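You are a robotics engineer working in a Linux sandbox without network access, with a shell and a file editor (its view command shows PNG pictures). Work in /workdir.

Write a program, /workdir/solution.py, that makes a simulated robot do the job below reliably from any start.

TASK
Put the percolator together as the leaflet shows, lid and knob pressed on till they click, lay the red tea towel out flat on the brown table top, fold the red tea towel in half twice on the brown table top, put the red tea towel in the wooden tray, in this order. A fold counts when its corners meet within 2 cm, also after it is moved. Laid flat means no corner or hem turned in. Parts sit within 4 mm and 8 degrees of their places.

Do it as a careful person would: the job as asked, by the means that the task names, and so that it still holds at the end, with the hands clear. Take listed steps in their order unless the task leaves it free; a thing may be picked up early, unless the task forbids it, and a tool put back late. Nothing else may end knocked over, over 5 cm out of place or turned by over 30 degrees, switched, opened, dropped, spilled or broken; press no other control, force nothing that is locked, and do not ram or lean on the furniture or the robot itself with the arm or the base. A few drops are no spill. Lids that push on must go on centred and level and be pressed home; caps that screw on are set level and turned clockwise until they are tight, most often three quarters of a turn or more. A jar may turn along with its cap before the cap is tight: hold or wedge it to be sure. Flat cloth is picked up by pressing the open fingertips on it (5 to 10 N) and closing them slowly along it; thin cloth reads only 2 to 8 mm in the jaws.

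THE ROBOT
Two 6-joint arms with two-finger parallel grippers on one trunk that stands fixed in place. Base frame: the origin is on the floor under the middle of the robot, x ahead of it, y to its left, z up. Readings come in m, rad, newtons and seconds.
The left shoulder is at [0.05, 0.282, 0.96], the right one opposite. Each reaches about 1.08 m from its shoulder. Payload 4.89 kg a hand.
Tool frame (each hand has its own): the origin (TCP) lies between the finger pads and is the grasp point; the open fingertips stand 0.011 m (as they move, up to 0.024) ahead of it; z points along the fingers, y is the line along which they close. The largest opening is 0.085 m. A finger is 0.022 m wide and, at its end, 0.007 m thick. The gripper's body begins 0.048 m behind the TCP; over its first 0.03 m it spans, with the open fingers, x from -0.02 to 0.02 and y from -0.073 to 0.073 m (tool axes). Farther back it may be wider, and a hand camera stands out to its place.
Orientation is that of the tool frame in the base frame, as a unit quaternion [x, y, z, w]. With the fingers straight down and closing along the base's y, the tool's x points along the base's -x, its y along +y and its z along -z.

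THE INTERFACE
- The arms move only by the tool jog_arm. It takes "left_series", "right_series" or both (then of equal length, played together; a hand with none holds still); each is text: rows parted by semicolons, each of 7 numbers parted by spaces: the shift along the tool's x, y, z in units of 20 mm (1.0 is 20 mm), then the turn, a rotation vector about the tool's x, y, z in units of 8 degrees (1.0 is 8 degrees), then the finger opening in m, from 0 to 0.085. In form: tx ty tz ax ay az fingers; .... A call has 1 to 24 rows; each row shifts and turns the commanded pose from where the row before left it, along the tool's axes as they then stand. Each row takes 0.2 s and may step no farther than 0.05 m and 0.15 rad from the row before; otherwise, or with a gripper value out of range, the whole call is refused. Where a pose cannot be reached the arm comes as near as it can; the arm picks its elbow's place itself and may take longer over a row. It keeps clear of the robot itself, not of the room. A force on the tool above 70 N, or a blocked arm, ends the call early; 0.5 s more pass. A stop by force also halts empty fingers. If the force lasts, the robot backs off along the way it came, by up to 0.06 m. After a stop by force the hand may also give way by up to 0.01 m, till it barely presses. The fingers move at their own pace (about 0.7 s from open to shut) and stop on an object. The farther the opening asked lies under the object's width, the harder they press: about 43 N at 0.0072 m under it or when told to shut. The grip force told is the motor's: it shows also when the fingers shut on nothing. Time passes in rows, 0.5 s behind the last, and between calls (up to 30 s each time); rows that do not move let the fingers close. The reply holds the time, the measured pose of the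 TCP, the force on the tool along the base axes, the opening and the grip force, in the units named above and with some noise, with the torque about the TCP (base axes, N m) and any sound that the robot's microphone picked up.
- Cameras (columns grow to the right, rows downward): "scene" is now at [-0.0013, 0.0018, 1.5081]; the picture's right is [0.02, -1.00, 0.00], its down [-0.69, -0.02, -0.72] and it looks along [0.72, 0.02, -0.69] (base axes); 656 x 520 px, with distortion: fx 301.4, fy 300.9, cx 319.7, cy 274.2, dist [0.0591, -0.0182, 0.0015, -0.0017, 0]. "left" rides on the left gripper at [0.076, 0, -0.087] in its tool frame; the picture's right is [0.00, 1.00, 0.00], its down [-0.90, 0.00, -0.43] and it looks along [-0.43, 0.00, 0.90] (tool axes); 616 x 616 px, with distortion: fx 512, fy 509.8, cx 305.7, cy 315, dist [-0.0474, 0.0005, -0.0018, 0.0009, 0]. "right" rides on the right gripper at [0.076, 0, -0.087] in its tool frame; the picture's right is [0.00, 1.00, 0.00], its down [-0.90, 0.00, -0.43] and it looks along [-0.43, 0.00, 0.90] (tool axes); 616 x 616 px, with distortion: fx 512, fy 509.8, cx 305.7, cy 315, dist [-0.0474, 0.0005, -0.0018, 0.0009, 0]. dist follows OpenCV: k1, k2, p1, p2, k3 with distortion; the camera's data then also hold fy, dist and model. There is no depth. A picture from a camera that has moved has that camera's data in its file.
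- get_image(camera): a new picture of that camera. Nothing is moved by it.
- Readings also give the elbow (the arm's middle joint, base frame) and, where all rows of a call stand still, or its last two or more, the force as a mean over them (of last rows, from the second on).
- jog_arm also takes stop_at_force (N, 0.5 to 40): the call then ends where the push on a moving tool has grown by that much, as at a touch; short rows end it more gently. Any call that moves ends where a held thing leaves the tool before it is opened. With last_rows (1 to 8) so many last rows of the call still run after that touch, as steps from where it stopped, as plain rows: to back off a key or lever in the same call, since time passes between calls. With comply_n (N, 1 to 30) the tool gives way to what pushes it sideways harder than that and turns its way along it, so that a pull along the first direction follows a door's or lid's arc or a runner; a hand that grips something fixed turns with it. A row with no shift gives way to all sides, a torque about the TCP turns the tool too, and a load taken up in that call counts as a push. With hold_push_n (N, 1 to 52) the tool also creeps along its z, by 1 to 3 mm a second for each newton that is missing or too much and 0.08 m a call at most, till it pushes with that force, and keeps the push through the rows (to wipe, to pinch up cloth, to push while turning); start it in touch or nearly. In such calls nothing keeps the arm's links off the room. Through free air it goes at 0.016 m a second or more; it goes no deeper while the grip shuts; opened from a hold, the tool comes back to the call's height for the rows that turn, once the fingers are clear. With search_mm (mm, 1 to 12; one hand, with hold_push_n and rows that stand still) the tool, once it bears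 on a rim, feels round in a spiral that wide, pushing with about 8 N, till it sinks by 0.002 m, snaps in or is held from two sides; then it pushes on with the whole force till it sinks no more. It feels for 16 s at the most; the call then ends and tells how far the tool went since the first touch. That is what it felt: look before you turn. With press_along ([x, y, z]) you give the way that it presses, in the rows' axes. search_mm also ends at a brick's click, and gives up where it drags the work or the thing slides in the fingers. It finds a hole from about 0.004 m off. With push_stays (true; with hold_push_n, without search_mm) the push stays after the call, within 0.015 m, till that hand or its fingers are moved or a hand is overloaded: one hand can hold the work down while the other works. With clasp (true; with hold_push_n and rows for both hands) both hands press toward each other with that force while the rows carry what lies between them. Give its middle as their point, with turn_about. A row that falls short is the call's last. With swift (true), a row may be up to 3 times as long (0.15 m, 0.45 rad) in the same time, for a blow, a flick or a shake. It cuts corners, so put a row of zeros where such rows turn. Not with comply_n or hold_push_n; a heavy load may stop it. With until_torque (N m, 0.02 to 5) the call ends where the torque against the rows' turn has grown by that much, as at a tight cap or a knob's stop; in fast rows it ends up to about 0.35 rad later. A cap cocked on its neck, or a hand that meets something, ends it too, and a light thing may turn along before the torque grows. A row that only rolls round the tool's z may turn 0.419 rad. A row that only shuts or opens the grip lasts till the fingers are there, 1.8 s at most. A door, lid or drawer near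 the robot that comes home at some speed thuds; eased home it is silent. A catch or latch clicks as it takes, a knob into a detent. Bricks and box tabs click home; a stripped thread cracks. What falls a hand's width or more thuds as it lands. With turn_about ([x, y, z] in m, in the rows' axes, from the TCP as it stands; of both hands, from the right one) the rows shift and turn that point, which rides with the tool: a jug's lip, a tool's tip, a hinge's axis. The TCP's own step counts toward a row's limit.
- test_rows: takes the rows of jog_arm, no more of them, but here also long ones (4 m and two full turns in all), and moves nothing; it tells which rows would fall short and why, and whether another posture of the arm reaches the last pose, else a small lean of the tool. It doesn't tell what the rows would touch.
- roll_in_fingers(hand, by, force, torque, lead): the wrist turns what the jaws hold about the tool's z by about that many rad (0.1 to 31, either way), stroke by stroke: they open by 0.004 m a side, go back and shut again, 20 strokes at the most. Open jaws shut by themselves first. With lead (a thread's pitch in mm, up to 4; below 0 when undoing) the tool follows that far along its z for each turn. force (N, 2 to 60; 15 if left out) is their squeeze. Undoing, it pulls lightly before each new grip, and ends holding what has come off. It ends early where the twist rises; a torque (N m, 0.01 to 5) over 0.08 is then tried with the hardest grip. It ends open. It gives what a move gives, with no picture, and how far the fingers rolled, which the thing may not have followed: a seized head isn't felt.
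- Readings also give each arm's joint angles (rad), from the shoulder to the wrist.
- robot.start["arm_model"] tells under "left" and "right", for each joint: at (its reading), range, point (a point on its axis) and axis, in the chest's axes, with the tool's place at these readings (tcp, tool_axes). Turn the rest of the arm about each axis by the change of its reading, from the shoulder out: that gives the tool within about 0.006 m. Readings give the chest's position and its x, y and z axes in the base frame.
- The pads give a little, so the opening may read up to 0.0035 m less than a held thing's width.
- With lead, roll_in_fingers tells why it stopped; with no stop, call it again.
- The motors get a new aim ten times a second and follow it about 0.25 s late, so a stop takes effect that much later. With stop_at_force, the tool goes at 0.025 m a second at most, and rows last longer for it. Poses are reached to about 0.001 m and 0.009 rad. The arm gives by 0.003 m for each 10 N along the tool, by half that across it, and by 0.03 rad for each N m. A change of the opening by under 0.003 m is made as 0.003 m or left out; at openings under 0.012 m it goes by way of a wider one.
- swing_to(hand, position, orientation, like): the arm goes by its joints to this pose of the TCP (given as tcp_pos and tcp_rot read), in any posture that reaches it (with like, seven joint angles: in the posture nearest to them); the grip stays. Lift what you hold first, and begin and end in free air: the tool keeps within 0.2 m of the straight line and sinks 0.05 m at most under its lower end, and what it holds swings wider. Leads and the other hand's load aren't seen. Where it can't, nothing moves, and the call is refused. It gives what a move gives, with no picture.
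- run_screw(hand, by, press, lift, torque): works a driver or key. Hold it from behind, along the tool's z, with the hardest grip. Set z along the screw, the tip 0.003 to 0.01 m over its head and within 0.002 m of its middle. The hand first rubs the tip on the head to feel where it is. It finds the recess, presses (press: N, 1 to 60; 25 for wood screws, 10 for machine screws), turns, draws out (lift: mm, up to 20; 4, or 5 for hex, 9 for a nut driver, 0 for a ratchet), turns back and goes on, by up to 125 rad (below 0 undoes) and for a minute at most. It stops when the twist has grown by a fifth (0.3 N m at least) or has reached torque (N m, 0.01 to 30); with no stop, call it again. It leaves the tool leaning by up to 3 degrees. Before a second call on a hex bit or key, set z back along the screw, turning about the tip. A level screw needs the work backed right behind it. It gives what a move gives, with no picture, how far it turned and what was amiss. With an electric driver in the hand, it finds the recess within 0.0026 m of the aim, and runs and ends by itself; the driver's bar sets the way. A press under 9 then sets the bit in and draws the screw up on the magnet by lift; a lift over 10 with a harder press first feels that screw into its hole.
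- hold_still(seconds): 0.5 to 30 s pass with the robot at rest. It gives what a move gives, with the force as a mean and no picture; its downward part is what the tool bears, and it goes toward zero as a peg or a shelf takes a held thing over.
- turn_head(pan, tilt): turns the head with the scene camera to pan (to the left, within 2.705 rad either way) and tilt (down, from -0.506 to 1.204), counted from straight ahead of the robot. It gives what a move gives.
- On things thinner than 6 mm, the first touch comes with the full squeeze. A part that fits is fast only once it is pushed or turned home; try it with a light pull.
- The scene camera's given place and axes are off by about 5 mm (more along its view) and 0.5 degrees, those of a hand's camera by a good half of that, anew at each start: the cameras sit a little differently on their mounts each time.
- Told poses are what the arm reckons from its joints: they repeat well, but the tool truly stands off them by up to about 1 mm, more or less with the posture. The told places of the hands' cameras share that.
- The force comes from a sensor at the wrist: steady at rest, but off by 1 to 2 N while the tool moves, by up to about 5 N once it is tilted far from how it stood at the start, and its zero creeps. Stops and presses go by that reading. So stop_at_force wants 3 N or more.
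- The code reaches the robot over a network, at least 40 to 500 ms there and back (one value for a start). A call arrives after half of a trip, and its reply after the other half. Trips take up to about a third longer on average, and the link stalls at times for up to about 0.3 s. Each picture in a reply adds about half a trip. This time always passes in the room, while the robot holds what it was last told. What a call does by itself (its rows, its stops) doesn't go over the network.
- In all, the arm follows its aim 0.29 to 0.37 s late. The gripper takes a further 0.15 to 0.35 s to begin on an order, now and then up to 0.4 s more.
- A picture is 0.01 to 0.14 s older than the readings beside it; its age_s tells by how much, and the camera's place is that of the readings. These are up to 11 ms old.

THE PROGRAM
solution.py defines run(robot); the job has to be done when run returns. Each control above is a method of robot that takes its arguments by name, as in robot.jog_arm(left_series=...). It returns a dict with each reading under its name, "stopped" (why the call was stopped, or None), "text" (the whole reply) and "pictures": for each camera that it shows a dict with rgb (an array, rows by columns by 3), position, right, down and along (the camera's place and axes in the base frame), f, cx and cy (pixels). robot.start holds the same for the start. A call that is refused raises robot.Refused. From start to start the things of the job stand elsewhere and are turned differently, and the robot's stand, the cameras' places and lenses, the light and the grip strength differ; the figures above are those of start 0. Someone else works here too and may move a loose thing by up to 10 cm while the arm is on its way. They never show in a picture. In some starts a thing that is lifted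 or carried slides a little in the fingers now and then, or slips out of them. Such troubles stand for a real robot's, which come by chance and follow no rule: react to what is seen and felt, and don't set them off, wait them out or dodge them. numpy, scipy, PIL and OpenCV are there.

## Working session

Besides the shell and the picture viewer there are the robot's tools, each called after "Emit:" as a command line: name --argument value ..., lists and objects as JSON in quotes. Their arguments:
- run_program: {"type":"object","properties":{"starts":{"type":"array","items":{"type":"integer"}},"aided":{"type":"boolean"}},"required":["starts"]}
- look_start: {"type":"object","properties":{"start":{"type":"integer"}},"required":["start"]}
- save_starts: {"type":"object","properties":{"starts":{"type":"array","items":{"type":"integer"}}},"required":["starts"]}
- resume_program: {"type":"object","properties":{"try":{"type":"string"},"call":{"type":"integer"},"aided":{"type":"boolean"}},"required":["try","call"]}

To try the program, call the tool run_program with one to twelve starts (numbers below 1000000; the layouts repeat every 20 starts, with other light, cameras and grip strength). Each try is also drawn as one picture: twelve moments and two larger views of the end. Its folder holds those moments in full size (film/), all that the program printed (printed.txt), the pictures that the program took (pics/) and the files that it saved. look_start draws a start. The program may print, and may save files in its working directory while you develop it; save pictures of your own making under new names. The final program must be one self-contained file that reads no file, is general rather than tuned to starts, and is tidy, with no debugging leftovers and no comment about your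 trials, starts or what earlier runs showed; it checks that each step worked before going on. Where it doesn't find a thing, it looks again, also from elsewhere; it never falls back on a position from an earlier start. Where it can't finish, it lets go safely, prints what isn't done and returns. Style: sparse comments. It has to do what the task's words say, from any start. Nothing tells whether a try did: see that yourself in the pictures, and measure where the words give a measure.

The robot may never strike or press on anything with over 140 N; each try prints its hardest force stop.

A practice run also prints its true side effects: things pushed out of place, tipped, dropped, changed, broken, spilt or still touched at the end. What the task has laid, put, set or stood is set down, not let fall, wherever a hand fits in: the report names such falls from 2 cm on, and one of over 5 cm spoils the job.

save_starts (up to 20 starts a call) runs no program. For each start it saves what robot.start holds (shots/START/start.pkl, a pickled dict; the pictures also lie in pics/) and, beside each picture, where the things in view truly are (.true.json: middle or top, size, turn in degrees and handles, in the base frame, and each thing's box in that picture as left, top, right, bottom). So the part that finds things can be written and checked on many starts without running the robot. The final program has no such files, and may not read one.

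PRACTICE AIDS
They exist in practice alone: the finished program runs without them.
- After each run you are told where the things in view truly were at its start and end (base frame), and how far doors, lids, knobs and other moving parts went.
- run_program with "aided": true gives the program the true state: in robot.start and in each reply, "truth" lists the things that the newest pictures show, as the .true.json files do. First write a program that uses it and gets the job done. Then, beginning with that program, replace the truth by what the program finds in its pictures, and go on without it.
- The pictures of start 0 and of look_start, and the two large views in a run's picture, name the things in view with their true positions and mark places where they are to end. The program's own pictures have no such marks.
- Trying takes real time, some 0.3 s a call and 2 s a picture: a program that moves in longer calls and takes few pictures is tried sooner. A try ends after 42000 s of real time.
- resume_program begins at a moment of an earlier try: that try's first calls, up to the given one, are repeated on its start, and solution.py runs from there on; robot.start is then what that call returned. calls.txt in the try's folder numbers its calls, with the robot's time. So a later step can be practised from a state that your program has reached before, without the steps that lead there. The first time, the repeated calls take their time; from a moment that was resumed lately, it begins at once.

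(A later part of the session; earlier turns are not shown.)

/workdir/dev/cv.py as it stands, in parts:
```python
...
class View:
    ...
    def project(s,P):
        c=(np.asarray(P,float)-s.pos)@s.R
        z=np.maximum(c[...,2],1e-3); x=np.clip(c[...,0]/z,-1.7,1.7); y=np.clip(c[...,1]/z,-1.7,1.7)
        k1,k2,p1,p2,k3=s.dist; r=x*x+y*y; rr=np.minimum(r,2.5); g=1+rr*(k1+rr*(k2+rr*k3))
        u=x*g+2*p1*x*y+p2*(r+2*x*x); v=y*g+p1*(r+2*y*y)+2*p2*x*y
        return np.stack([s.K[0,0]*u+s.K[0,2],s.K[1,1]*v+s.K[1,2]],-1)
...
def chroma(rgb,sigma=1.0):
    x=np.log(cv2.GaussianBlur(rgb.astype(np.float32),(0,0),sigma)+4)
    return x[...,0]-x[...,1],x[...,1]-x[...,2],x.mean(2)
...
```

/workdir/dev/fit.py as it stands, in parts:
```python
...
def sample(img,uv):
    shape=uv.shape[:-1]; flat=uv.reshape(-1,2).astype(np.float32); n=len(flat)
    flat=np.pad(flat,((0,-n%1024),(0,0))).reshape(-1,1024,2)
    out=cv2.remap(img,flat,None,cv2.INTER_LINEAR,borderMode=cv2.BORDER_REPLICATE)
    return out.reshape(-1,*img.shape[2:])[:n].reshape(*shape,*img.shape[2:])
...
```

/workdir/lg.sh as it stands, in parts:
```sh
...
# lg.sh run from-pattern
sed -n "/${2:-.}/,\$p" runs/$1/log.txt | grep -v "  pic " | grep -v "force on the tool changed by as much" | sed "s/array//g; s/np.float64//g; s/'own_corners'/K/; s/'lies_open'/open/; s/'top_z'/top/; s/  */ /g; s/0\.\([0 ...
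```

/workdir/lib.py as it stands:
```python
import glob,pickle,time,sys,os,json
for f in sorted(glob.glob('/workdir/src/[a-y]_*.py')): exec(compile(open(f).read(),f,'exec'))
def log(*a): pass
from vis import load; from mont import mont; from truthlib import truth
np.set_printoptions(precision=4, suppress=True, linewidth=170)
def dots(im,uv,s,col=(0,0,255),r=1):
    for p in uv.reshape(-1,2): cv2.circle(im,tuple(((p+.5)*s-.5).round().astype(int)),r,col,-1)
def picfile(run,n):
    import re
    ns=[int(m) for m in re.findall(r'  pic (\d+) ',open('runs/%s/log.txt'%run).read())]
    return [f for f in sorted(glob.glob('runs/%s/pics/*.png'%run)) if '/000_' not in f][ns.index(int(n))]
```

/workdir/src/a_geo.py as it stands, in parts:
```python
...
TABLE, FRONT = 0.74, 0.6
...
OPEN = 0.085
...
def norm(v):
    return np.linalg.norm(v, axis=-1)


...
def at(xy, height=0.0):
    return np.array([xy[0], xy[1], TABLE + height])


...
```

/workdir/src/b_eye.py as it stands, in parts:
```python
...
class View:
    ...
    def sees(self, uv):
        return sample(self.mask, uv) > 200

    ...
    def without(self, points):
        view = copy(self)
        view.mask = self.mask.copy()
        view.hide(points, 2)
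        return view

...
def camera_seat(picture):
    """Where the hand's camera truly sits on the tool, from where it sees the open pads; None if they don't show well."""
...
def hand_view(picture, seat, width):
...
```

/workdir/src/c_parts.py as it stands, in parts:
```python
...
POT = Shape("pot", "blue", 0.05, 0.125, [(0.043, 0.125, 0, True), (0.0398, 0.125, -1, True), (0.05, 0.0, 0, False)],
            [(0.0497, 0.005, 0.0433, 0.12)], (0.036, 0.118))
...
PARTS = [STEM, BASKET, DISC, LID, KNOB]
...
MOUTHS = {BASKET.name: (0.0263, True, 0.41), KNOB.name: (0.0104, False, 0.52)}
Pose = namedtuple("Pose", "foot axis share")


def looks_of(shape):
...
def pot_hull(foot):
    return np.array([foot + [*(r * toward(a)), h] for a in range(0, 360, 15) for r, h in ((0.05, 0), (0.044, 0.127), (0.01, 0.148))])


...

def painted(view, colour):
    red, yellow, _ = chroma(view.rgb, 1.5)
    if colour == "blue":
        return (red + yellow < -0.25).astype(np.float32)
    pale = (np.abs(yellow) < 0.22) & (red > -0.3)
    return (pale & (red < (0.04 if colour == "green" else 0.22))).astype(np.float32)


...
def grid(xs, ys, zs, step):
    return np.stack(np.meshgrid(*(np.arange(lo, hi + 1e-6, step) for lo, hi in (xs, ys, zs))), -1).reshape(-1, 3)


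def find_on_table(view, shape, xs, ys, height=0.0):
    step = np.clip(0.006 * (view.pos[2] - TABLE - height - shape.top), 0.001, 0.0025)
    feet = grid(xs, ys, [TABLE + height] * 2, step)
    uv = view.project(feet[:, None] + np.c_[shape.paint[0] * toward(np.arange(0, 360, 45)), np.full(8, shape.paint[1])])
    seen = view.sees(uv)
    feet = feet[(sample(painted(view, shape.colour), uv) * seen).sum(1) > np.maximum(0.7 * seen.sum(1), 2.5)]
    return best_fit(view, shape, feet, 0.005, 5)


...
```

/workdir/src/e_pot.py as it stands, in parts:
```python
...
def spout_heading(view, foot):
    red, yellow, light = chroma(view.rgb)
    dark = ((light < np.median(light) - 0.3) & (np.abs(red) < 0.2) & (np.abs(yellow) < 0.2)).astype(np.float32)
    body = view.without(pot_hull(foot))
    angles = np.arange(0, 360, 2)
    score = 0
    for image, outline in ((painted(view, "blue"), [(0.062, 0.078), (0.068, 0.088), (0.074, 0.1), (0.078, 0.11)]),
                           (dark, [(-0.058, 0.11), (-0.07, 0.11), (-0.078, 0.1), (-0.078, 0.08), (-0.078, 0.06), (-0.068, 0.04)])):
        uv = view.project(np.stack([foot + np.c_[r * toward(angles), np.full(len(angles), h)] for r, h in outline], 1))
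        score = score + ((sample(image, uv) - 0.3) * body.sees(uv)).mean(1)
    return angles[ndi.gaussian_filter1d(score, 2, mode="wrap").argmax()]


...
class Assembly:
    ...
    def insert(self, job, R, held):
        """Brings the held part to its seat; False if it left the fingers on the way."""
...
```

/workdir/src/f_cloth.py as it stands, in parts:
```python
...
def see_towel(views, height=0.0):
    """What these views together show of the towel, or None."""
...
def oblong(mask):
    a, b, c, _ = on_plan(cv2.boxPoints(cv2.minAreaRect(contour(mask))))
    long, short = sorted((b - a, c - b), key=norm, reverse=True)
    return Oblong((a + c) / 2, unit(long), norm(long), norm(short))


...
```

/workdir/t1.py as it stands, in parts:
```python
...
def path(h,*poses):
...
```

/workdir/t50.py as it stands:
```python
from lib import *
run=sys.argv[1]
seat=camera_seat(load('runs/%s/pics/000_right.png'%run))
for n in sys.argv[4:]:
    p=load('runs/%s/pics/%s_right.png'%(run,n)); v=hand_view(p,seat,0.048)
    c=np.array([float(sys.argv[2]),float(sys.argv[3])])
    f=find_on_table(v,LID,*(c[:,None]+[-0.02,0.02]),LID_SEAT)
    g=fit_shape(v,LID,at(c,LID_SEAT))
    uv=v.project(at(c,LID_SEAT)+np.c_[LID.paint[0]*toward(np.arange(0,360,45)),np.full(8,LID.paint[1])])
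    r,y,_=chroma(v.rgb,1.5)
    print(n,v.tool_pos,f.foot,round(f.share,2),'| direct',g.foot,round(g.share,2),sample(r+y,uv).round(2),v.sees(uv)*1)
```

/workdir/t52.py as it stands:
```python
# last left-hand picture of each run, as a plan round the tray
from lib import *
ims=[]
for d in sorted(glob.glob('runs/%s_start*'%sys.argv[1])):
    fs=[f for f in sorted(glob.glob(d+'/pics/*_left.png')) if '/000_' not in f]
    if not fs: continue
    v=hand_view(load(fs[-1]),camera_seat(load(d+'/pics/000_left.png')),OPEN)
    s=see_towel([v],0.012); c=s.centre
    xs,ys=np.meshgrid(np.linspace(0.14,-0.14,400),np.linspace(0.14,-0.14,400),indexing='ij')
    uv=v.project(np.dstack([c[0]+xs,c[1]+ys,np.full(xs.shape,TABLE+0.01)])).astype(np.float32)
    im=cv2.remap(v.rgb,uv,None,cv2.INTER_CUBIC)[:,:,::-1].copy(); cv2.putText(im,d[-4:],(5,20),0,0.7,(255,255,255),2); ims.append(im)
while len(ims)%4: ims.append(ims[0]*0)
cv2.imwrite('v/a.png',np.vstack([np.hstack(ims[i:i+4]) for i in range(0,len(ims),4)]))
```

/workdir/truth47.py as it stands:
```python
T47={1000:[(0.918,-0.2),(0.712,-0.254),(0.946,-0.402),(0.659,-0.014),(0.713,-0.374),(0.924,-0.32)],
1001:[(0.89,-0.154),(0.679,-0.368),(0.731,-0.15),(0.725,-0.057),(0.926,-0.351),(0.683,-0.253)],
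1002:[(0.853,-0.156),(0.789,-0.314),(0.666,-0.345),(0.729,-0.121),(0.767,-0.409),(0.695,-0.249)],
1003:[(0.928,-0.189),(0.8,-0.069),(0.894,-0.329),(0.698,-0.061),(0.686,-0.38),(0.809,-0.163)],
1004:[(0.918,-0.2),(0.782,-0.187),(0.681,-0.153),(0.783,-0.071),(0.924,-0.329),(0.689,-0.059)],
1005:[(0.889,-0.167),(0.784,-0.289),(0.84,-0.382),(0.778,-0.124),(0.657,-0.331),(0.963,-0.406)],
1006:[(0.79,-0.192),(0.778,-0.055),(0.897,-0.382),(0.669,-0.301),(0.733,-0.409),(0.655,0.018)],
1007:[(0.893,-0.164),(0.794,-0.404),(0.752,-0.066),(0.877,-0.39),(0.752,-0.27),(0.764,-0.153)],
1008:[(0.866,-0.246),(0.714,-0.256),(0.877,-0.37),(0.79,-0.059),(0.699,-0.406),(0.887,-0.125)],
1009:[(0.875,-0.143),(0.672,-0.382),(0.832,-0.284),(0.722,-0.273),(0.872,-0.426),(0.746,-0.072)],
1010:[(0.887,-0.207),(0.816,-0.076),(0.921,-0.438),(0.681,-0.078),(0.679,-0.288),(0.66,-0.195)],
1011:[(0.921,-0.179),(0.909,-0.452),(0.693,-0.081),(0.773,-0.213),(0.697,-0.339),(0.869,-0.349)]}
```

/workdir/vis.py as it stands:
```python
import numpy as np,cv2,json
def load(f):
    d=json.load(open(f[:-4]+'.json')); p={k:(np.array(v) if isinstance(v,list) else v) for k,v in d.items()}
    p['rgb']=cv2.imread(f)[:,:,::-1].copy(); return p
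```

View /workdir/v/a.png

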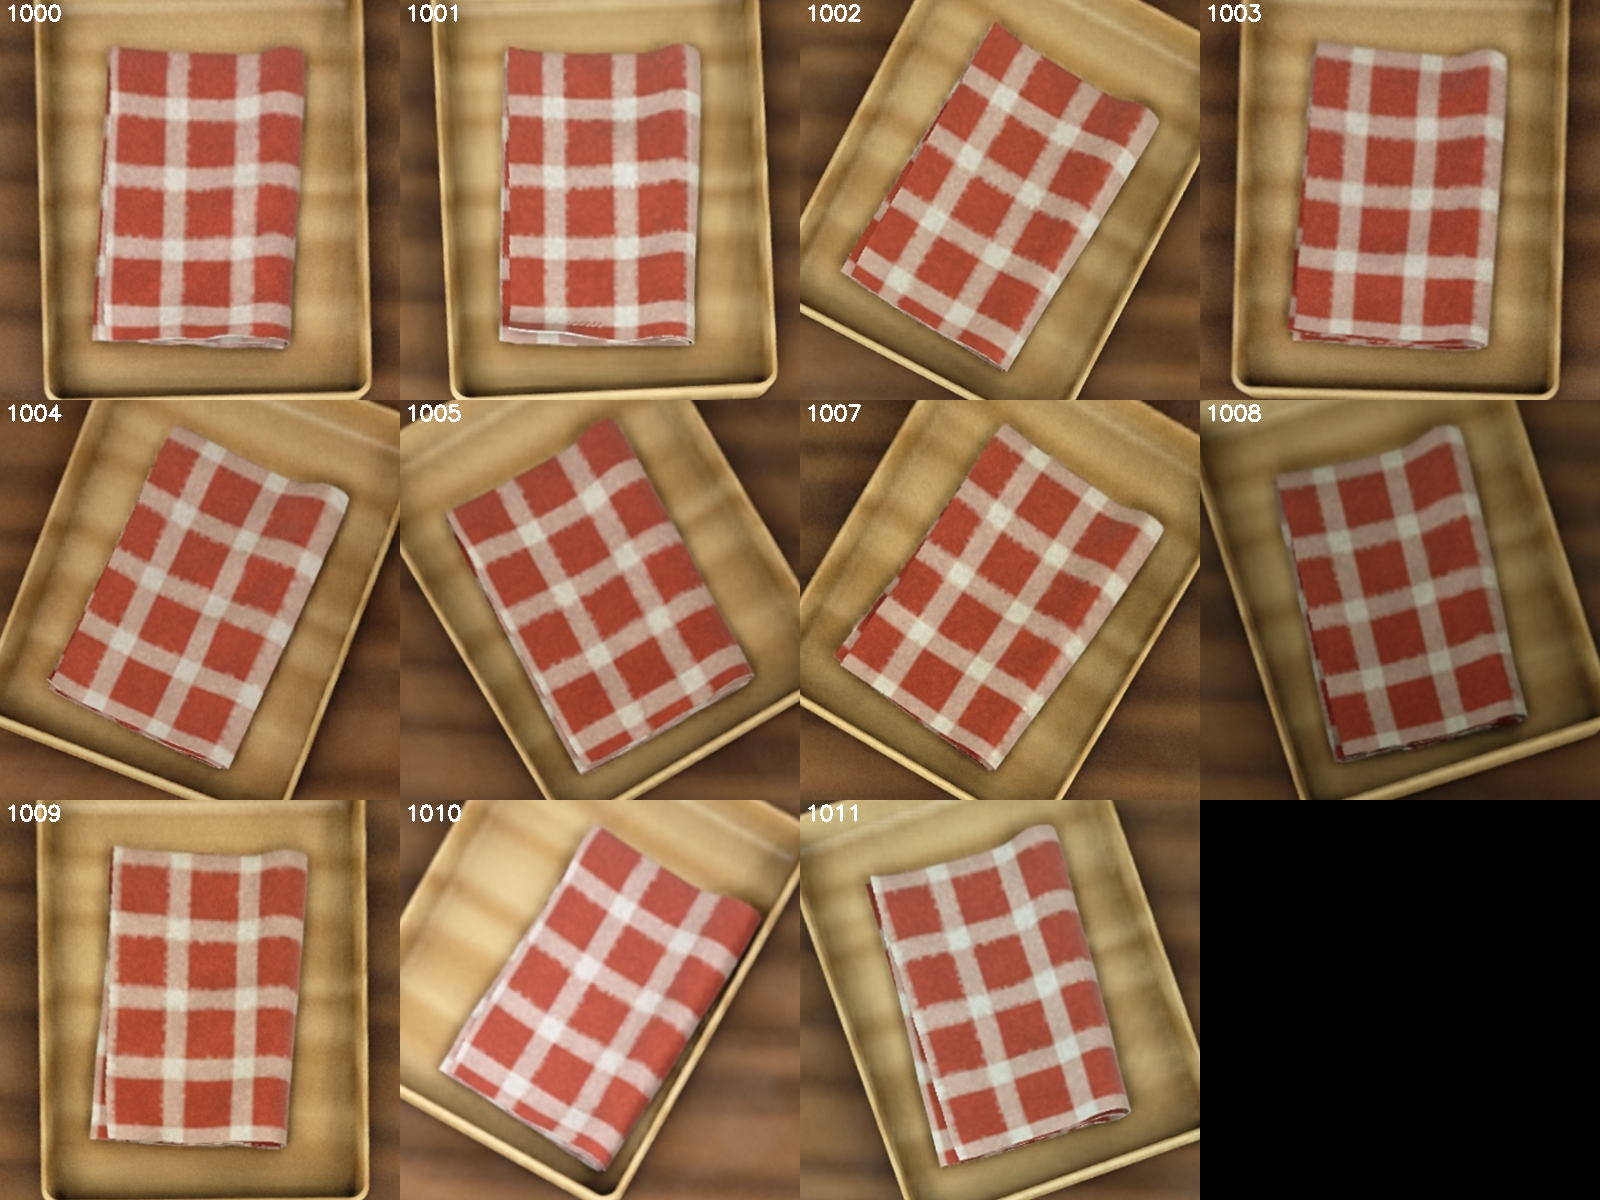

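```bash
cd /workdir && cat > t53.py <<'EOF'
# plans of the high left-hand pictures of a clean run, last N
from lib import *
d='runs/'+sys.argv[1]; N=int(sys.argv[2]); ims=[]
seat=camera_seat(load(d+'/pics/000_left.png'))
for f in sorted(glob.glob(d+'/pics/*_left.png'))[::-1]:
    v=hand_view(load(f),seat,OPEN)
    if v.tool_pos[2]<1.05 or '/000_' in f: continue
    s=see_towel([v])
    if s is None or (v.tool_pos[1]>0.3 and ims): continue
    c=s.centre; h=oblong(s.mask).length/2+0.03
    xs,ys=np.meshgrid(np.linspace(h,-h,500),np.linspace(h,-h,500),indexing='ij')
    uv=v.project(np.dstack([c[0]+xs,c[1]+ys,np.full(xs.shape,TABLE+0.004)])).astype(np.float32)
    im=cv2.remap(v.rgb,uv,None,cv2.INTER_CUBIC)[:,:,::-1].copy(); cv2.putText(im,os.path.basename(f)[:3],(5,20),0,0.7,(255,255,255),2); ims.insert(0,im)
    if len(ims)==N: break
while len(ims)%4: ims.append(ims[0]*0)
cv2.imwrite(sys.argv[3] if len(sys.argv)>3 else 'v/a.png',np.vstack([np.hstack(ims[i:i+4]) for i in range(0,len(ims),4)]))
EOF
python3 t53.py 047_start1001 12 v/a.png; python3 t53.py 047_start1007 12 v/b.png
```

```text
(no output)
```

View /workdir/v/a.png

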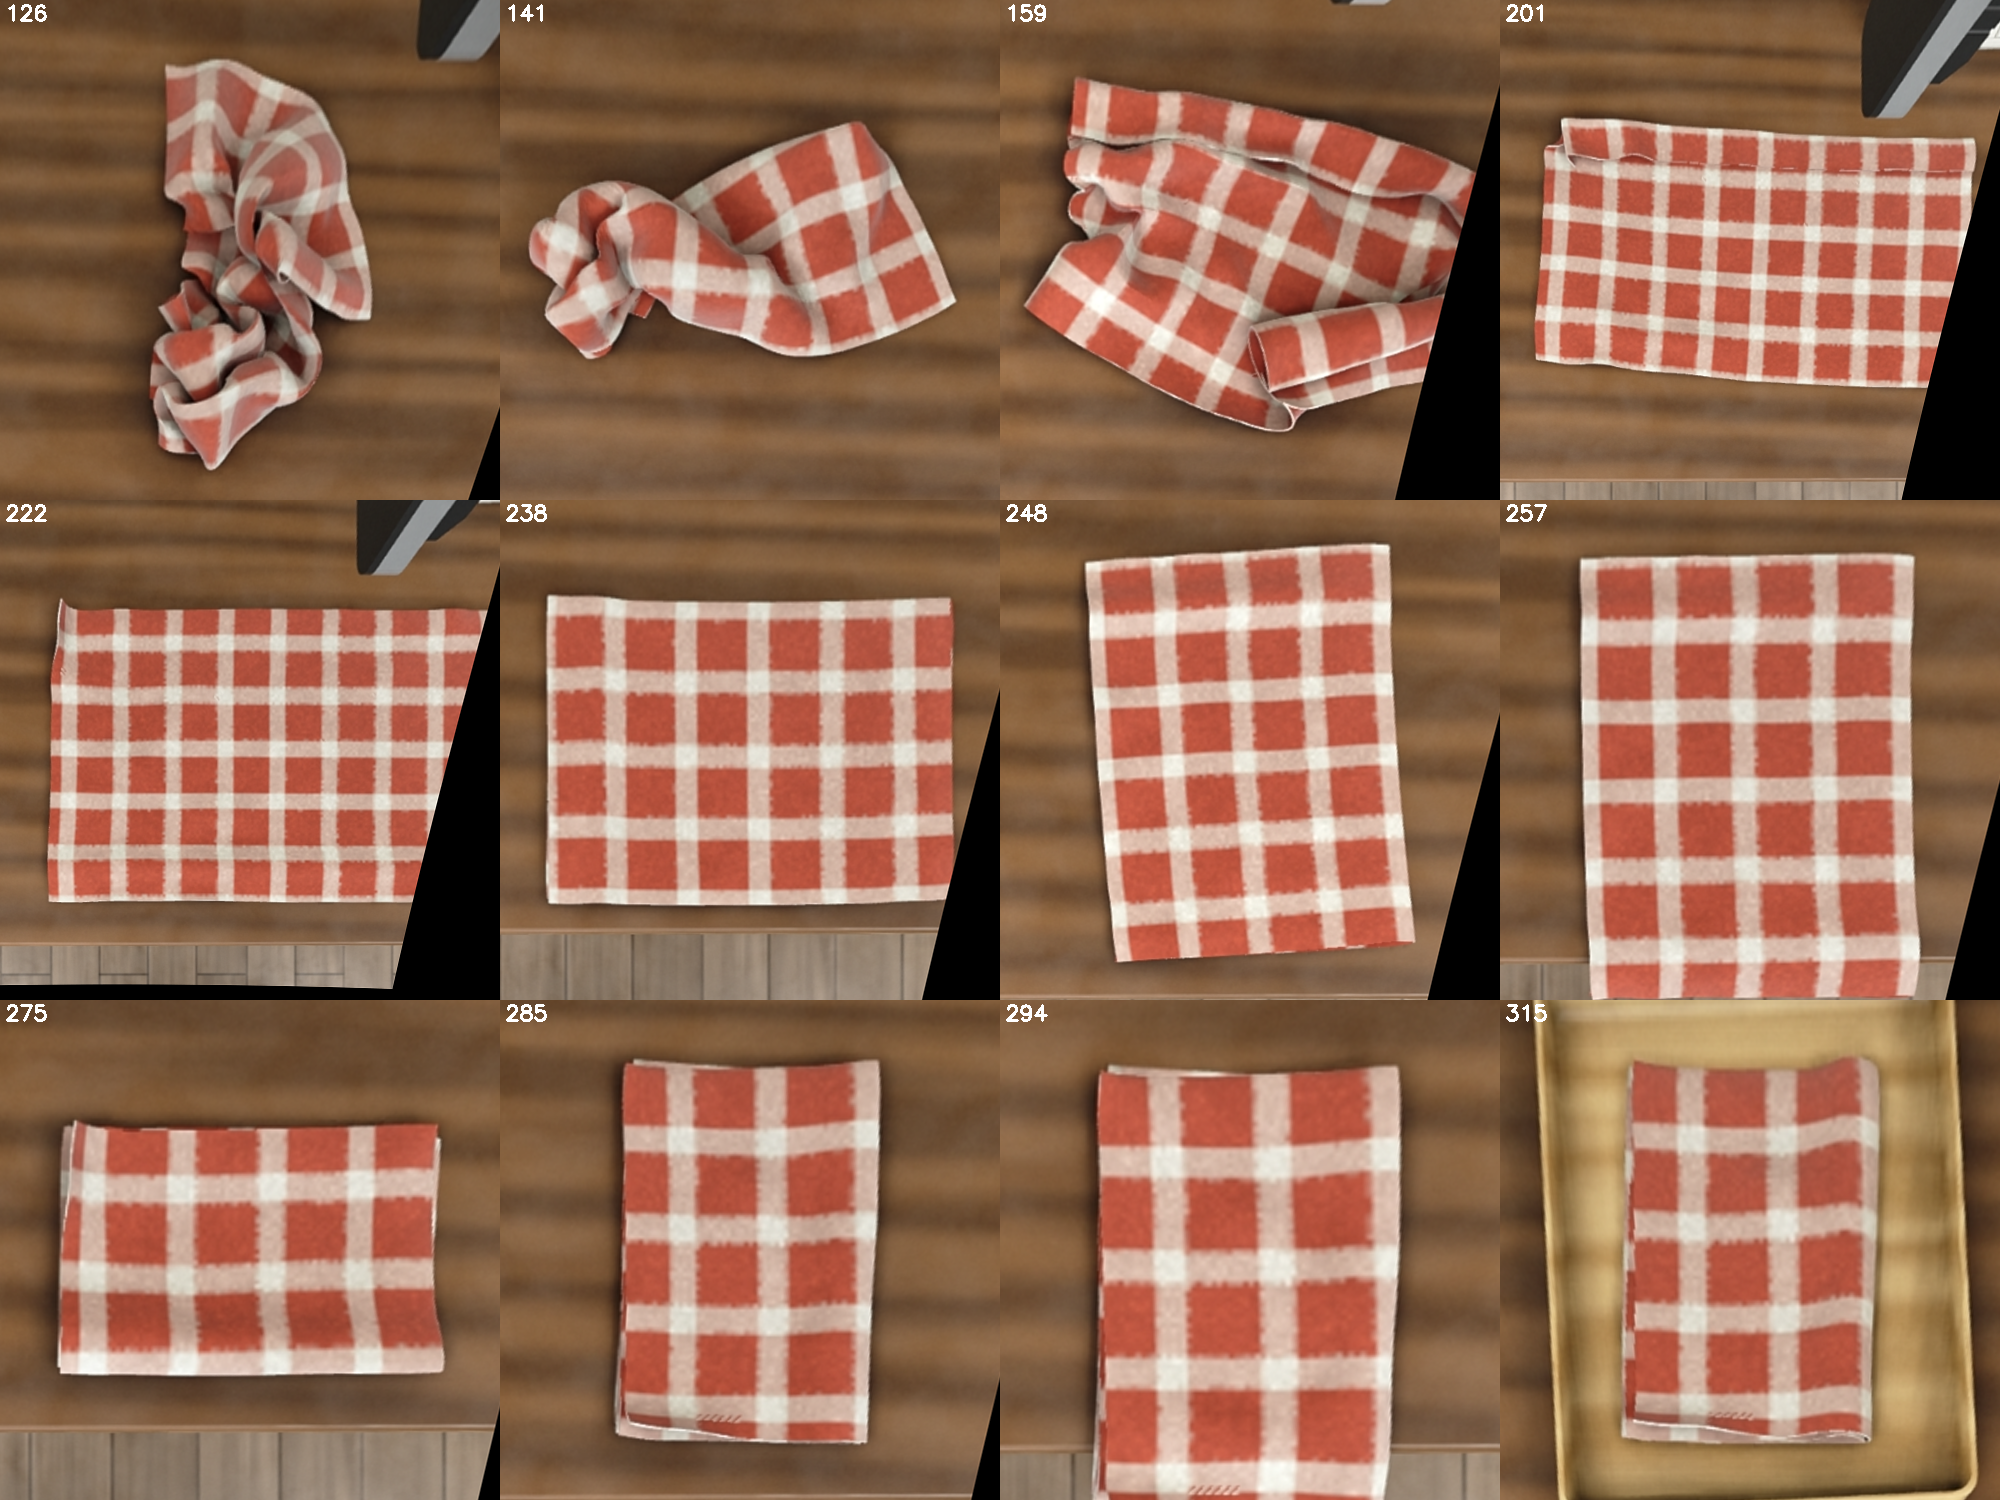

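View /workdir/v/b.png

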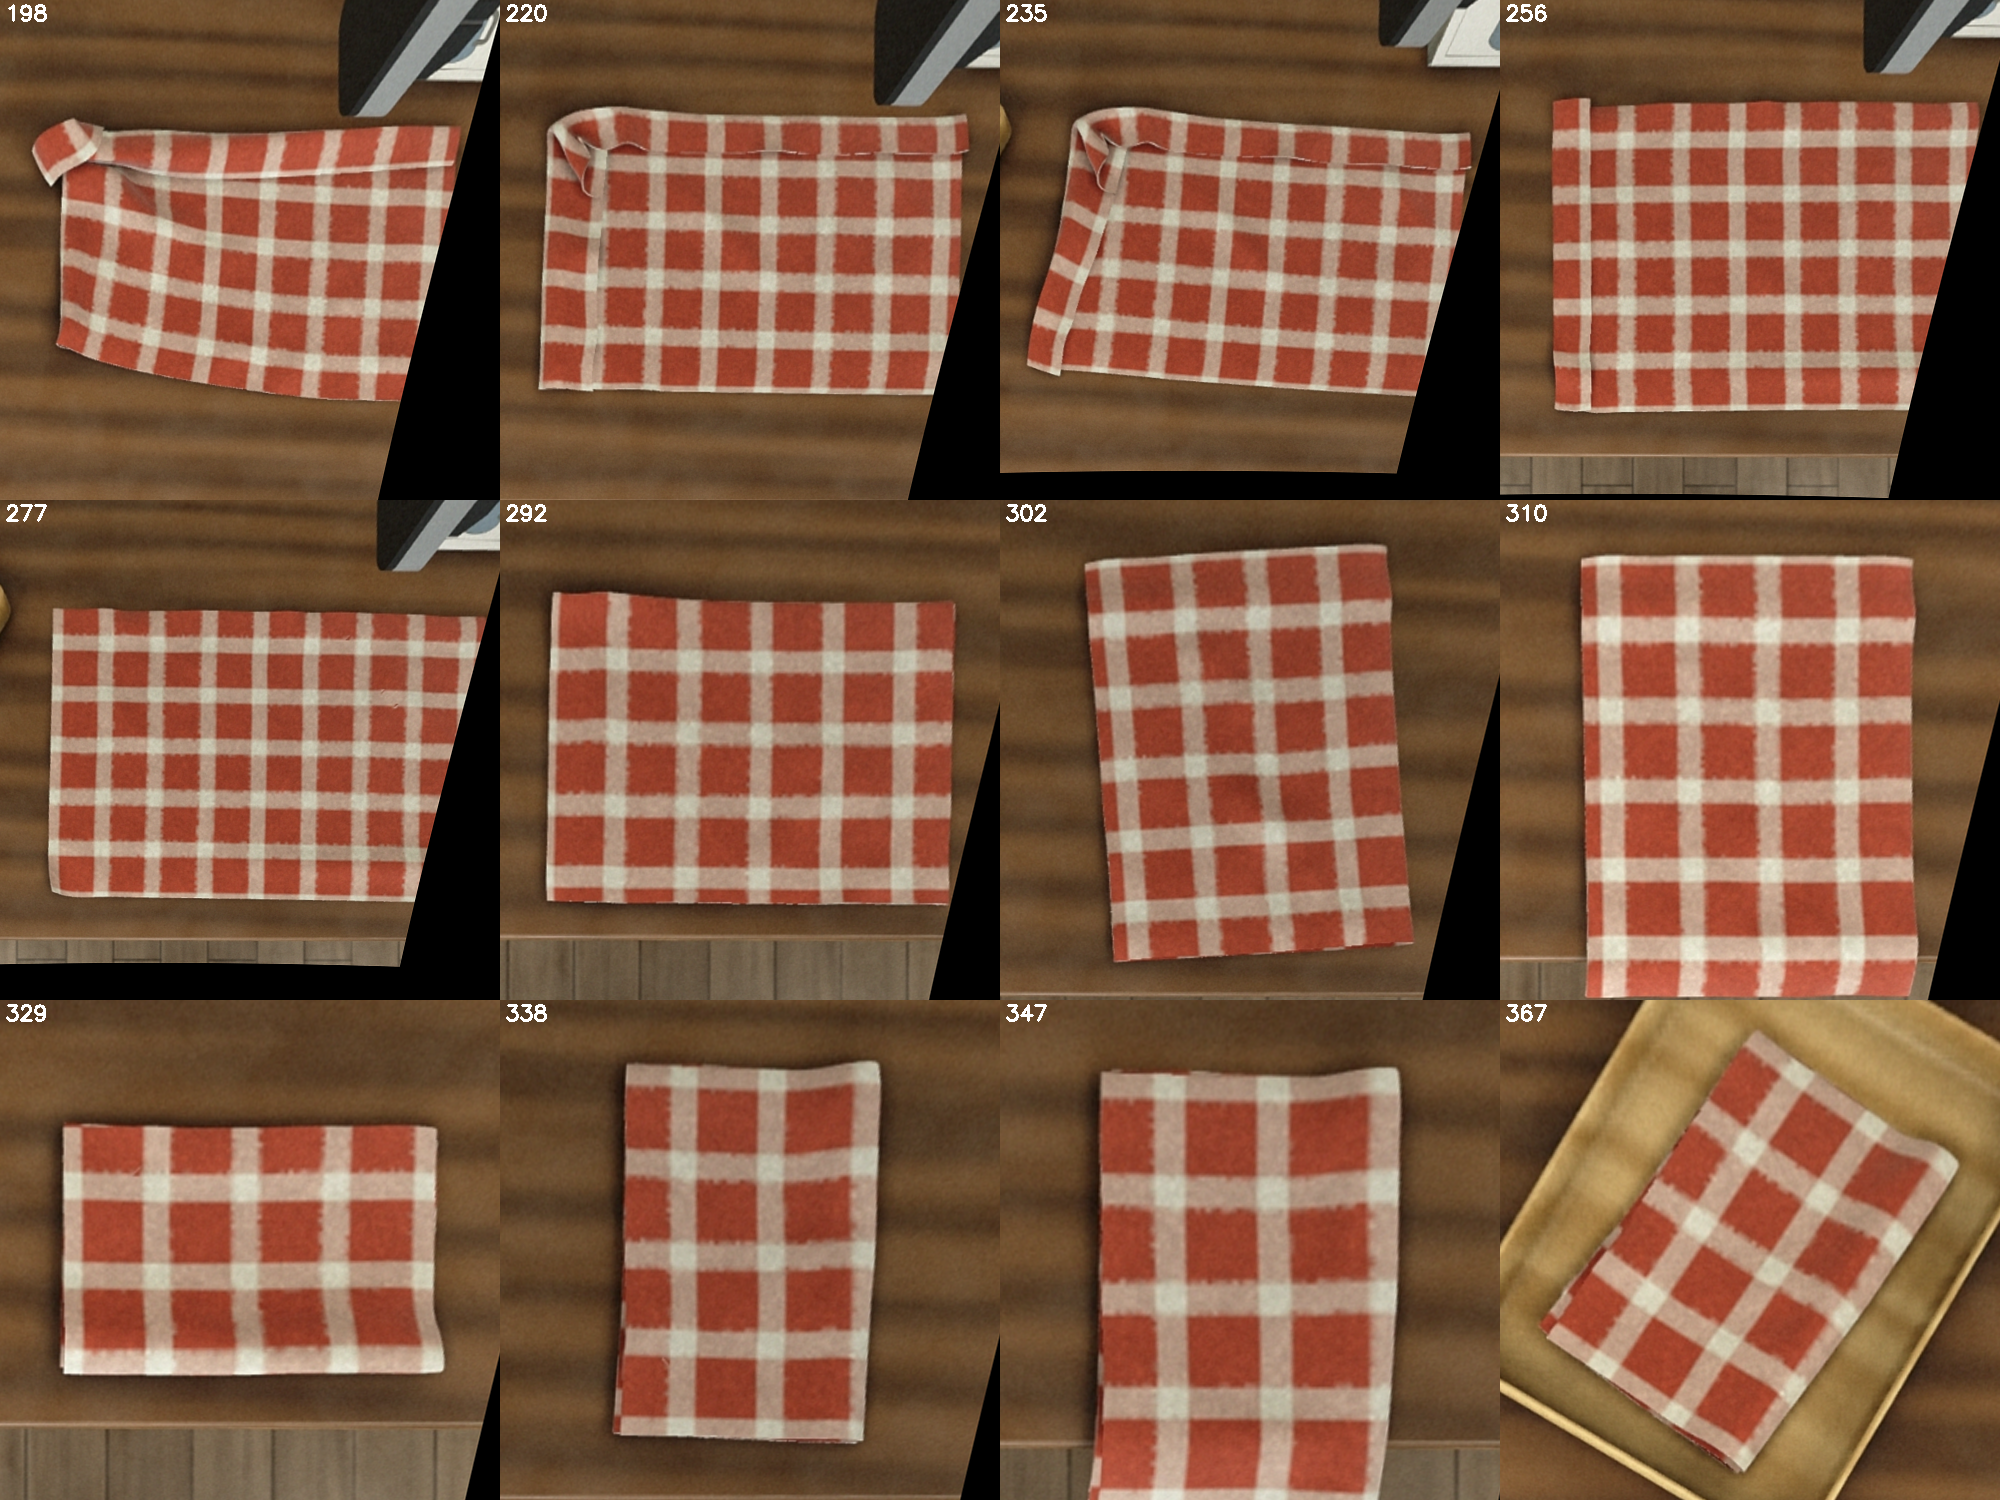

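```bash
cd /workdir && python3 - <<'EOF'
def sub(f, a, b):
    s=open(f).read(); assert s.count(a)==1,(f,a,s.count(a)); open(f,'w').write(s.replace(a,b))
sub('src/c_parts.py','''def painted(view, colour):
    red, yellow, _ = chroma(view.rgb, 1.5)
''','''def balanced(view):
    """Redness, yellowness and lightness, less the colour cast that the table top shows."""
    red, yellow, light = chroma(view.rgb, 1.5)
    uv = view.project(grid((FRONT + 0.01, 1.0), (-0.5, 0.2), (TABLE, TABLE), 0.01))
    wood = sample(np.dstack([red, yellow]), uv)[view.sees(uv)] - WOOD
    wood = wood[np.abs(wood).max(1, initial=0) < 0.25]
    cast = np.median(wood, 0) if len(wood) > 30 else (0, 0)
    return red - cast[0], yellow - cast[1], light


def painted(view, colour):
    red, yellow, _ = balanced(view)
''')
sub('src/c_parts.py','Pose = namedtuple("Pose", "foot axis share")\n','Pose = namedtuple("Pose", "foot axis share")\nWOOD = (0.31, 0.37)\n')
sub('src/c_parts.py','np.maximum(0.7 * seen.sum(1), 2.5)','np.maximum(0.55 * seen.sum(1), 2.5)')
sub('src/e_pot.py','red, yellow, light = chroma(view.rgb)\n    dark','red, yellow, light = balanced(view)\n    dark')
EOF
python3 t50.py 047_start1006 0.787 -0.193 097 107 112 121 | cut -c1-100
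cat > t54.py <<'EOF'
# wide search on the survey pictures of run 047, with extra colour casts
from lib import *
from truth47 import T47
cast=np.array(eval(sys.argv[1])); t0=time.time(); n=0
for s,T in T47.items():
    d='runs/047_start%d/pics/'%s
    seat=camera_seat(load(d+'000_right.png')); best={}; false=[]
    for f in sorted(glob.glob(d+'*_right.png'))[1:5]:
        p=load(f); p['rgb']=np.clip(p['rgb']*cast,0,255).astype(np.uint8); v=hand_view(p,seat,OPEN)
        if v.tool_pos[2]<1.03: continue
        for sh,xy in zip([POT]+PARTS,T):
            g=find_on_table(v if sh is POT else v.without(pot_hull(at(T[0]))),sh,(0.62,1.05),(-0.6,0.3)); n+=1
            if norm(g.foot[:2]-xy)<0.004: best[sh.name]=max(best.get(sh.name,0),round(g.share,2))
            elif g.share>0.5: false.append((sh.name,g.foot[:2].round(3).tolist(),round(g.share,2)))
            if sh is POT and g.share>0.64: sp=spout_heading(v,at(g.foot))
    print(s,[best.get(sh.name) for sh in [POT]+PARTS],sp,false)
print((time.time()-t0)/n)
EOF
python3 t54.py "(1,1,1)" | sed 's/np.float64//g'; cat res.py; ls dev
```

```text
097 [ 0.7865 -0.1952  0.967 ] [ 0.7873 -0.1938  0.8588] 0.89 | direct [ 0.7873 -0.1938  0.8588] 0.89
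107 [ 0.7863 -0.195   0.963 ] [ 0.7869 -0.1945  0.8588] 0.74 | direct [ 0.7869 -0.1945  0.8588] 0.74
112 [ 0.7868 -0.1936  0.9558] [ 0.7868 -0.1942  0.8586] 0.77 | direct [ 0.7868 -0.1942  0.8586] 0.77
121 [ 0.6986 -0.3005  1.0506] [ 0.7872 -0.195   0.8587] 0.67 | direct [ 0.7872 -0.195   0.8587] 0.7 
1000 [(0.96), (1.0), (0.92), (0.96), (0.95), (1.0)] 182 [('spreader disc', [0.947, -0.401], (0.52))]
1001 [(0.83), (0.69), (0.87), (0.81), (0.65), (0.9)] 30 []
1002 [(0.94), (0.84), (0.93), (1.0), (0.96), (0.97)] 254 []
1003 [(0.92), (0.79), (0.96), (0.98), (0.96), (1.0)] 102 [('pot', [0.93, -0.184], (0.88)), ('spreader disc', [0.925, -0.332], (0.51)), ('pot', [0.929, -0.184], (0.98)), ('pot', [0.93, -0.185], (0.76))]
1004 [(0.97), (0.91), (0.94), (1.0), (1.0), (0.95)] 182 [('knob', [0.686, -0.156], (0.52))]
1005 [(0.82), (0.8), (0.83), (0.69), (0.75), (0.97)] 264 []
1006 [(0.94), (0.78), (0.96), (0.86), (0.96), (0.91)] 184 [('knob', [0.887, -0.394], (0.53))]
1007 [(0.93), (0.85), (0.95), (0.98), (1.0), (1.0)] 274 []
1008 [(0.91), (0.76), (0.98), (0.75), (0.96), (0.88)] 178 []
1009 [(0.95), (0.82), (1.0), (0.99), (0.97), (0.96)] 272 [('knob', [0.829, -0.288], (0.52))]
1010 [(0.93), (0.97), (0.84), (0.9), (0.9), (0.98)] 178 []
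1011 [None, (0.89), (0.87), (0.89), (0.73), (1.0)] 84 [('pot', [0.924, -0.175], (0.81)), ('pot', [0.923, -0.175], (0.93))]
0.21144526976126213
# res.py RUN devfile : builds solution.py for resume_program (embeds arm model, camera seats, pot and tray)
import sys,re
exec(open('lib.py').read())
run='runs/'+sys.argv[1]; n=int(run.split('start')[-1])%20
st=pickle.load(open('shots/%d/start.pkl'%n,'rb'))
seats={c:[a.tolist() for a in camera_seat(load(run+'/pics/000_%s.png'%c))] for c in('left','right')}
L=open(run+'/log.txt').read()
pot,spout=re.search(r'STATE (\[.*\]) (\S+)',L).groups()
T=truth(n)['wooden tray inside']
def plain(o):
    if isinstance(o,dict): return {k:plain(v) for k,v in o.items()}
    return o.tolist() if hasattr(o,'tolist') else o
pre='''
_MODEL=%r
_SEATS=%r
def resumed(robot):
    global camera_seat
    spy=Spy(robot); start=dict(robot.hold_still(seconds=0.5)); start['arm_model']=_MODEL; start['pictures']={'left':'left','right':'right'}
    spy.start=start; camera_seat=lambda c:[np.array(a) for a in _SEATS[c]]
    rig=Rig(spy)
    for h in (rig.left,rig.right): h.asked=min(OPEN,h.width) if h.width>0.009 else 0
    pot=Assembly(rig); pot.places[POT.name]=np.array(%s); pot.spout=%s; pot.done=list(PARTS)
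    towel=Towel(rig,pot.pot_posts()); towel.tray=Oblong(np.array(%r),toward(%r),*TRAY); towel.centre=np.array([0.77,0.0])
    return rig,pot,towel
'''%(plain(st['arm_model']),seats,pot,spout,T['top'][:2],T['yaw']+90)
src=''.join(open(f).read() for f in sorted(glob.glob('src/[a-y]_*.py')))
open('solution.py','w').write(src+open('dev/dbg.py').read()+pre+open(sys.argv[2]).read())
base.py
cv.py
dbg.py
drop.py
e1.py
e2.py
e3.py
e4.py
e5.py
e6.py
fit.py
inv.py
kin.py
r1.py
r2.py
r3.py
x1.py
x2.py
x3.py
x4.py
x5.py
x6.py
x7.py
xlib.py
```

```bash
cd /workdir && (python3 t54.py "(1.08,1,0.92)" | sed 's/np.float64//g' | cut -c1-200 > v/o1.txt & python3 t54.py "(0.9,1,1.1)" | sed 's/np.float64//g' | cut -c1-200 > v/o2.txt; wait; cat v/o1.txt v/o2.txt); cat dev/x7.py dev/xlib.py | head -70; python3 - <<'EOF'
import glob,os
for run,ns in(('047_start1001',(222,315)),('047_start1007',(277,367))):
    calls=[l.split() for l in open('/workdir/runs/%s/calls.txt'%run) if 'get_image' in l]
    fs=[os.path.basename(f) for f in sorted(glob.glob('/workdir/runs/%s/pics/*.png'%run)) if '/000_' not in f]
    print(len(calls),len(fs),[(f,c[:2]) for f,c in zip(fs,calls) if any(-1<=int(f[:3])-n<=2 for n in ns)])
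EOF
```

```text
1000 [(0.96), (1.0), (0.92), (0.95), (0.95), (1.0)] 182 [('spreader disc', [0.946, -0.4], (0.52))]
1001 [(0.83), (0.67), (0.88), (0.81), (0.65), (0.9)] 30 []
1002 [(0.95), (0.85), (0.93), (1.0), (0.96), (0.98)] 254 []
1003 [(0.92), (0.81), (0.96), (0.98), (0.96), (1.0)] 102 [('pot', [0.93, -0.184], (0.88)), ('pot', [0.929, -0.184], (0.96)), ('pot', [0.93, -0.185], (0.78))]
1004 [(0.97), (0.93), (0.94), (1.0), (1.0), (0.95)] 182 [('knob', [0.686, -0.156], (0.52))]
1005 [(0.82), (0.79), (0.85), (0.68), (0.75), (0.97)] 264 []
1006 [(0.94), (0.78), (0.96), (0.89), (0.95), (0.91)] 184 [('spreader disc', [0.908, -0.39], (0.51))]
1007 [(0.93), (0.84), (0.95), (0.98), (1.0), (0.98)] 274 []
1008 [(0.9), (0.74), (0.98), (0.75), (0.96), (0.88)] 178 []
1009 [(0.95), (0.82), (1.0), (0.99), (0.97), (0.96)] 272 [('spreader disc', [0.839, -0.282], (0.54)), ('knob', [0.828, -0.28], (0.55))]
1010 [(0.92), (0.95), (0.85), (0.88), (0.88), (0.98)] 178 []
1011 [None, (0.9), (0.87), (0.89), (0.77), (1.0)] 84 [('pot', [0.924, -0.175], (0.83)), ('pot', [0.923, -0.175], (0.93))]
0.20391011385270108
1000 [(0.95), (1.0), (0.92), (0.95), (0.94), (1.0)] 182 [('spreader disc', [0.947, -0.401], (0.52))]
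1001 [(0.83), (0.66), (0.86), (0.81), (0.67), (0.9)] 30 []
1002 [(0.94), (0.82), (0.93), (1.0), (0.96), (0.98)] 254 []
1003 [(0.93), (0.81), (0.96), (0.99), (0.96), (1.0)] 102 [('pot', [0.93, -0.184], (0.88)), ('pot', [0.929, -0.184], (0.96)), ('pot', [0.93, -0.185], (0.76))]
1004 [(0.97), (0.91), (0.94), (1.0), (1.0), (0.95)] 182 []
1005 [(0.83), (0.8), (0.83), (0.65), (0.73), (1.0)] 264 []
1006 [(0.94), (0.77), (0.96), (0.89), (0.95), (0.93)] 184 [('knob', [0.887, -0.394], (0.52))]
1007 [(0.95), (0.85), (0.95), (0.98), (1.0), (1.0)] 274 []
1008 [(0.9), (0.77), (0.98), (0.75), (0.96), (0.88)] 178 []
1009 [(0.94), (0.82), (1.0), (0.99), (0.97), (0.96)] 272 [('spreader disc', [0.839, -0.282], (0.51))]
1010 [(0.92), (0.95), (0.84), (0.9), (0.89), (0.98)] 178 []
1011 [None, (0.89), (0.88), (0.87), (0.7), (1.0)] 84 [('pot', [0.924, -0.175], (0.84)), ('pot', [0.923, -0.175], (0.91))]
0.20170167493231503
def run(robot):
    rig,pot,t=resumed(robot); t.centre=np.array([0.73,-0.02]); t.depth=0.2765
    try:
        t.fold_over(see_towel([h.look() for h in t.hands]))
        sight=t.swivel(t.survey(),1); is_folded(sight, LENGTH / 2, WIDTH / 2); t.depth=norm(np.subtract(*midline(sight.mask)))
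        sight=t.tug(sight)
        t.find_tray()
        t.stow(sight)
        log('stowed', t.is_stowed())
    except (Again,Trouble) as why: log('STOP',why)
def shot(rig, what, hands):
    for h in hands: h.look()
    log(what, [(h.pos, round(h.width * 1000, 1), h.force) for h in hands], TRUTH("red tea towel"))

def pinch2(self, pinches, push=7, level=True):
    rig = self.rig
    self.fly({hand: (on_tips(p.spot - p.sweep, p.R, 0.04, p.span), p.R, p.span) for hand, p in pinches.items()})
    rig.glide({hand: [(on_tips(p.spot - p.sweep, p.R, 0.004, p.span), p.R)] for hand, p in pinches.items()}, speed=0.05)
    shot(rig, 'over', pinches)
    def rock(tilts, count):
        rows = {}
        for h, p in pinches.items():
            R = p.R @ turn(X, tilts[h])
            pos = np.r_[on_tips(p.spot - p.sweep, R, 0, p.span)[:2], h.pos[2]]
            half = h.R @ Rot.from_rotvec(Rot.from_matrix(h.R.T @ R).as_rotvec() / 2).as_matrix()
            rows[h] = [((pos + h.pos) / 2, half, p.span)] + [(pos, R, p.span)] * count
        rig.play(rows, hold_push_n=push)
        log('rock', [(round(tilts[h], 1), round(h.pos[2] * 1000, 1), h.force[2], h.reading('moment') @ h.R[:, 0]) for h in pinches])
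        return {h: h.pos[2] + 0.0001 * h.force[2] for h in pinches}
    if level:
        one, other = rock(dict.fromkeys(pinches, 6), 7), rock(dict.fromkeys(pinches, -6), 7)
        rock({h: np.degrees((other[h] - one[h]) / (p.span + 0.01)) for h, p in pinches.items()}, 4)
        pinches = {h: p._replace(R=h.R) for h, p in pinches.items()}
    shares = np.r_[[0] * (1 if level else 5), np.linspace(0, 1, 10)[1:], 1, 1]
    rig.play({hand: [(hand.pos + flat3(p.sweep) * max(0, s - 0.2 * (s < 1)) + UP * 0.0001 * (i % 2), p.R, p.span * (1 - s)) for i, s in enumerate(shares)] for hand, p in pinches.items()}, hold_push_n=push)
    rig.glide({hand: [(hand.pos + UP * 0.009, None, 0)] for hand in pinches}, speed=0.05, ease=0.2)
    shot(rig, 'lifted', pinches)
    return self.holding(pinches)

def hang(rig, ends, upright, way, run, drop, lean):
    routes = {}
    for h, end in ends.items():
        R = trailing(upright[h], way, lean)
        routes[h] = [(h.pos + UP * 0.04,), h.leaning(at((h.pos[:2] + end - way * run) / 2, drop + 0.06), trailing(upright[h], way, lean / 2)), h.leaning(on_tips(end - way * run, R, drop + 0.035), R)]
    rig.glide(routes, speed=0.15)
    rig.wait(); rig.scene()
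    log('hung', [(h.pos, h.width * 1000) for h in ends], TRUTH("red tea towel"))

def sweep(rig, ends, upright, way, steps, **kw):
    """steps: (distance before the end, height of the fingertips, lean)"""
    return rig.glide({h: [(on_tips(end - way * back, trailing(upright[h], way, lean), height), trailing(upright[h], way, lean)) for back, height, lean in steps] for h, end in ends.items()}, **kw)

def lay_flat(towel):
    rig, hands, way = towel.rig, towel.hands, -X[:2]
    mid = towel.lane(0.45)
    upright = {h: tool(0, 0, -90 * np.sign(h.R[1, 0])) for h in hands}
    hang(rig, {h: np.array([0.72, mid + h.side * 0.15]) for h in hands}, upright, way, 0.24, 0.215, 30)
    rig.glide({h: [(h.pos + Y * h.side * 0.07,)] for h in hands}, speed=0.01, ease=0, stop_at_force=4)
    ends = {h: np.array([0.72, h.pos[1]]) for h in hands}
    sweep(rig, ends, upright, way, [(0.225, 0.225, 30), (0.035, 0.045, 0), (0.005, 0.028, -20)], speed=0.12)
    sweep(rig, ends, upright, way, [(0.005, 0.004, -20)], speed=0.05)
    shot(rig, 'down', hands)
    rows = {}
    for h in hands:
        rows[h] = []
        for d, lean, w in [(0, -20, 0)] * 3 + [(0.001, -13, 0), (0.002, -6, 0), (0.003, 0, 0), (0.004, 6, 0), (0.005, 12, 0)] + [(0.005 + 0.045 * k, 12, min(0.044, 0.088 * k)) for k in np.linspace(0, 1, 13)[1:]]:
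            R = trailing(upright[h], way, lean)
            xy = ends[h] + way * (d - 0.005 - w / 2) + Y[:2] * h.side * 0.06 * d
            rows[h].append((on_tips(xy, R, 0.004, w), R, w))
    rig.play(rows, hold_push_n=4)
71 71 [('222_left.png', ['187', '385.3']), ('223_right.png', ['188', '385.6']), ('315_left.png', ['272', '590.4'])]
78 78 [('277_left.png', ['236', '474.6']), ('278_right.png', ['237', '474.8']), ('367_left.png', ['321', '664.9'])]
```

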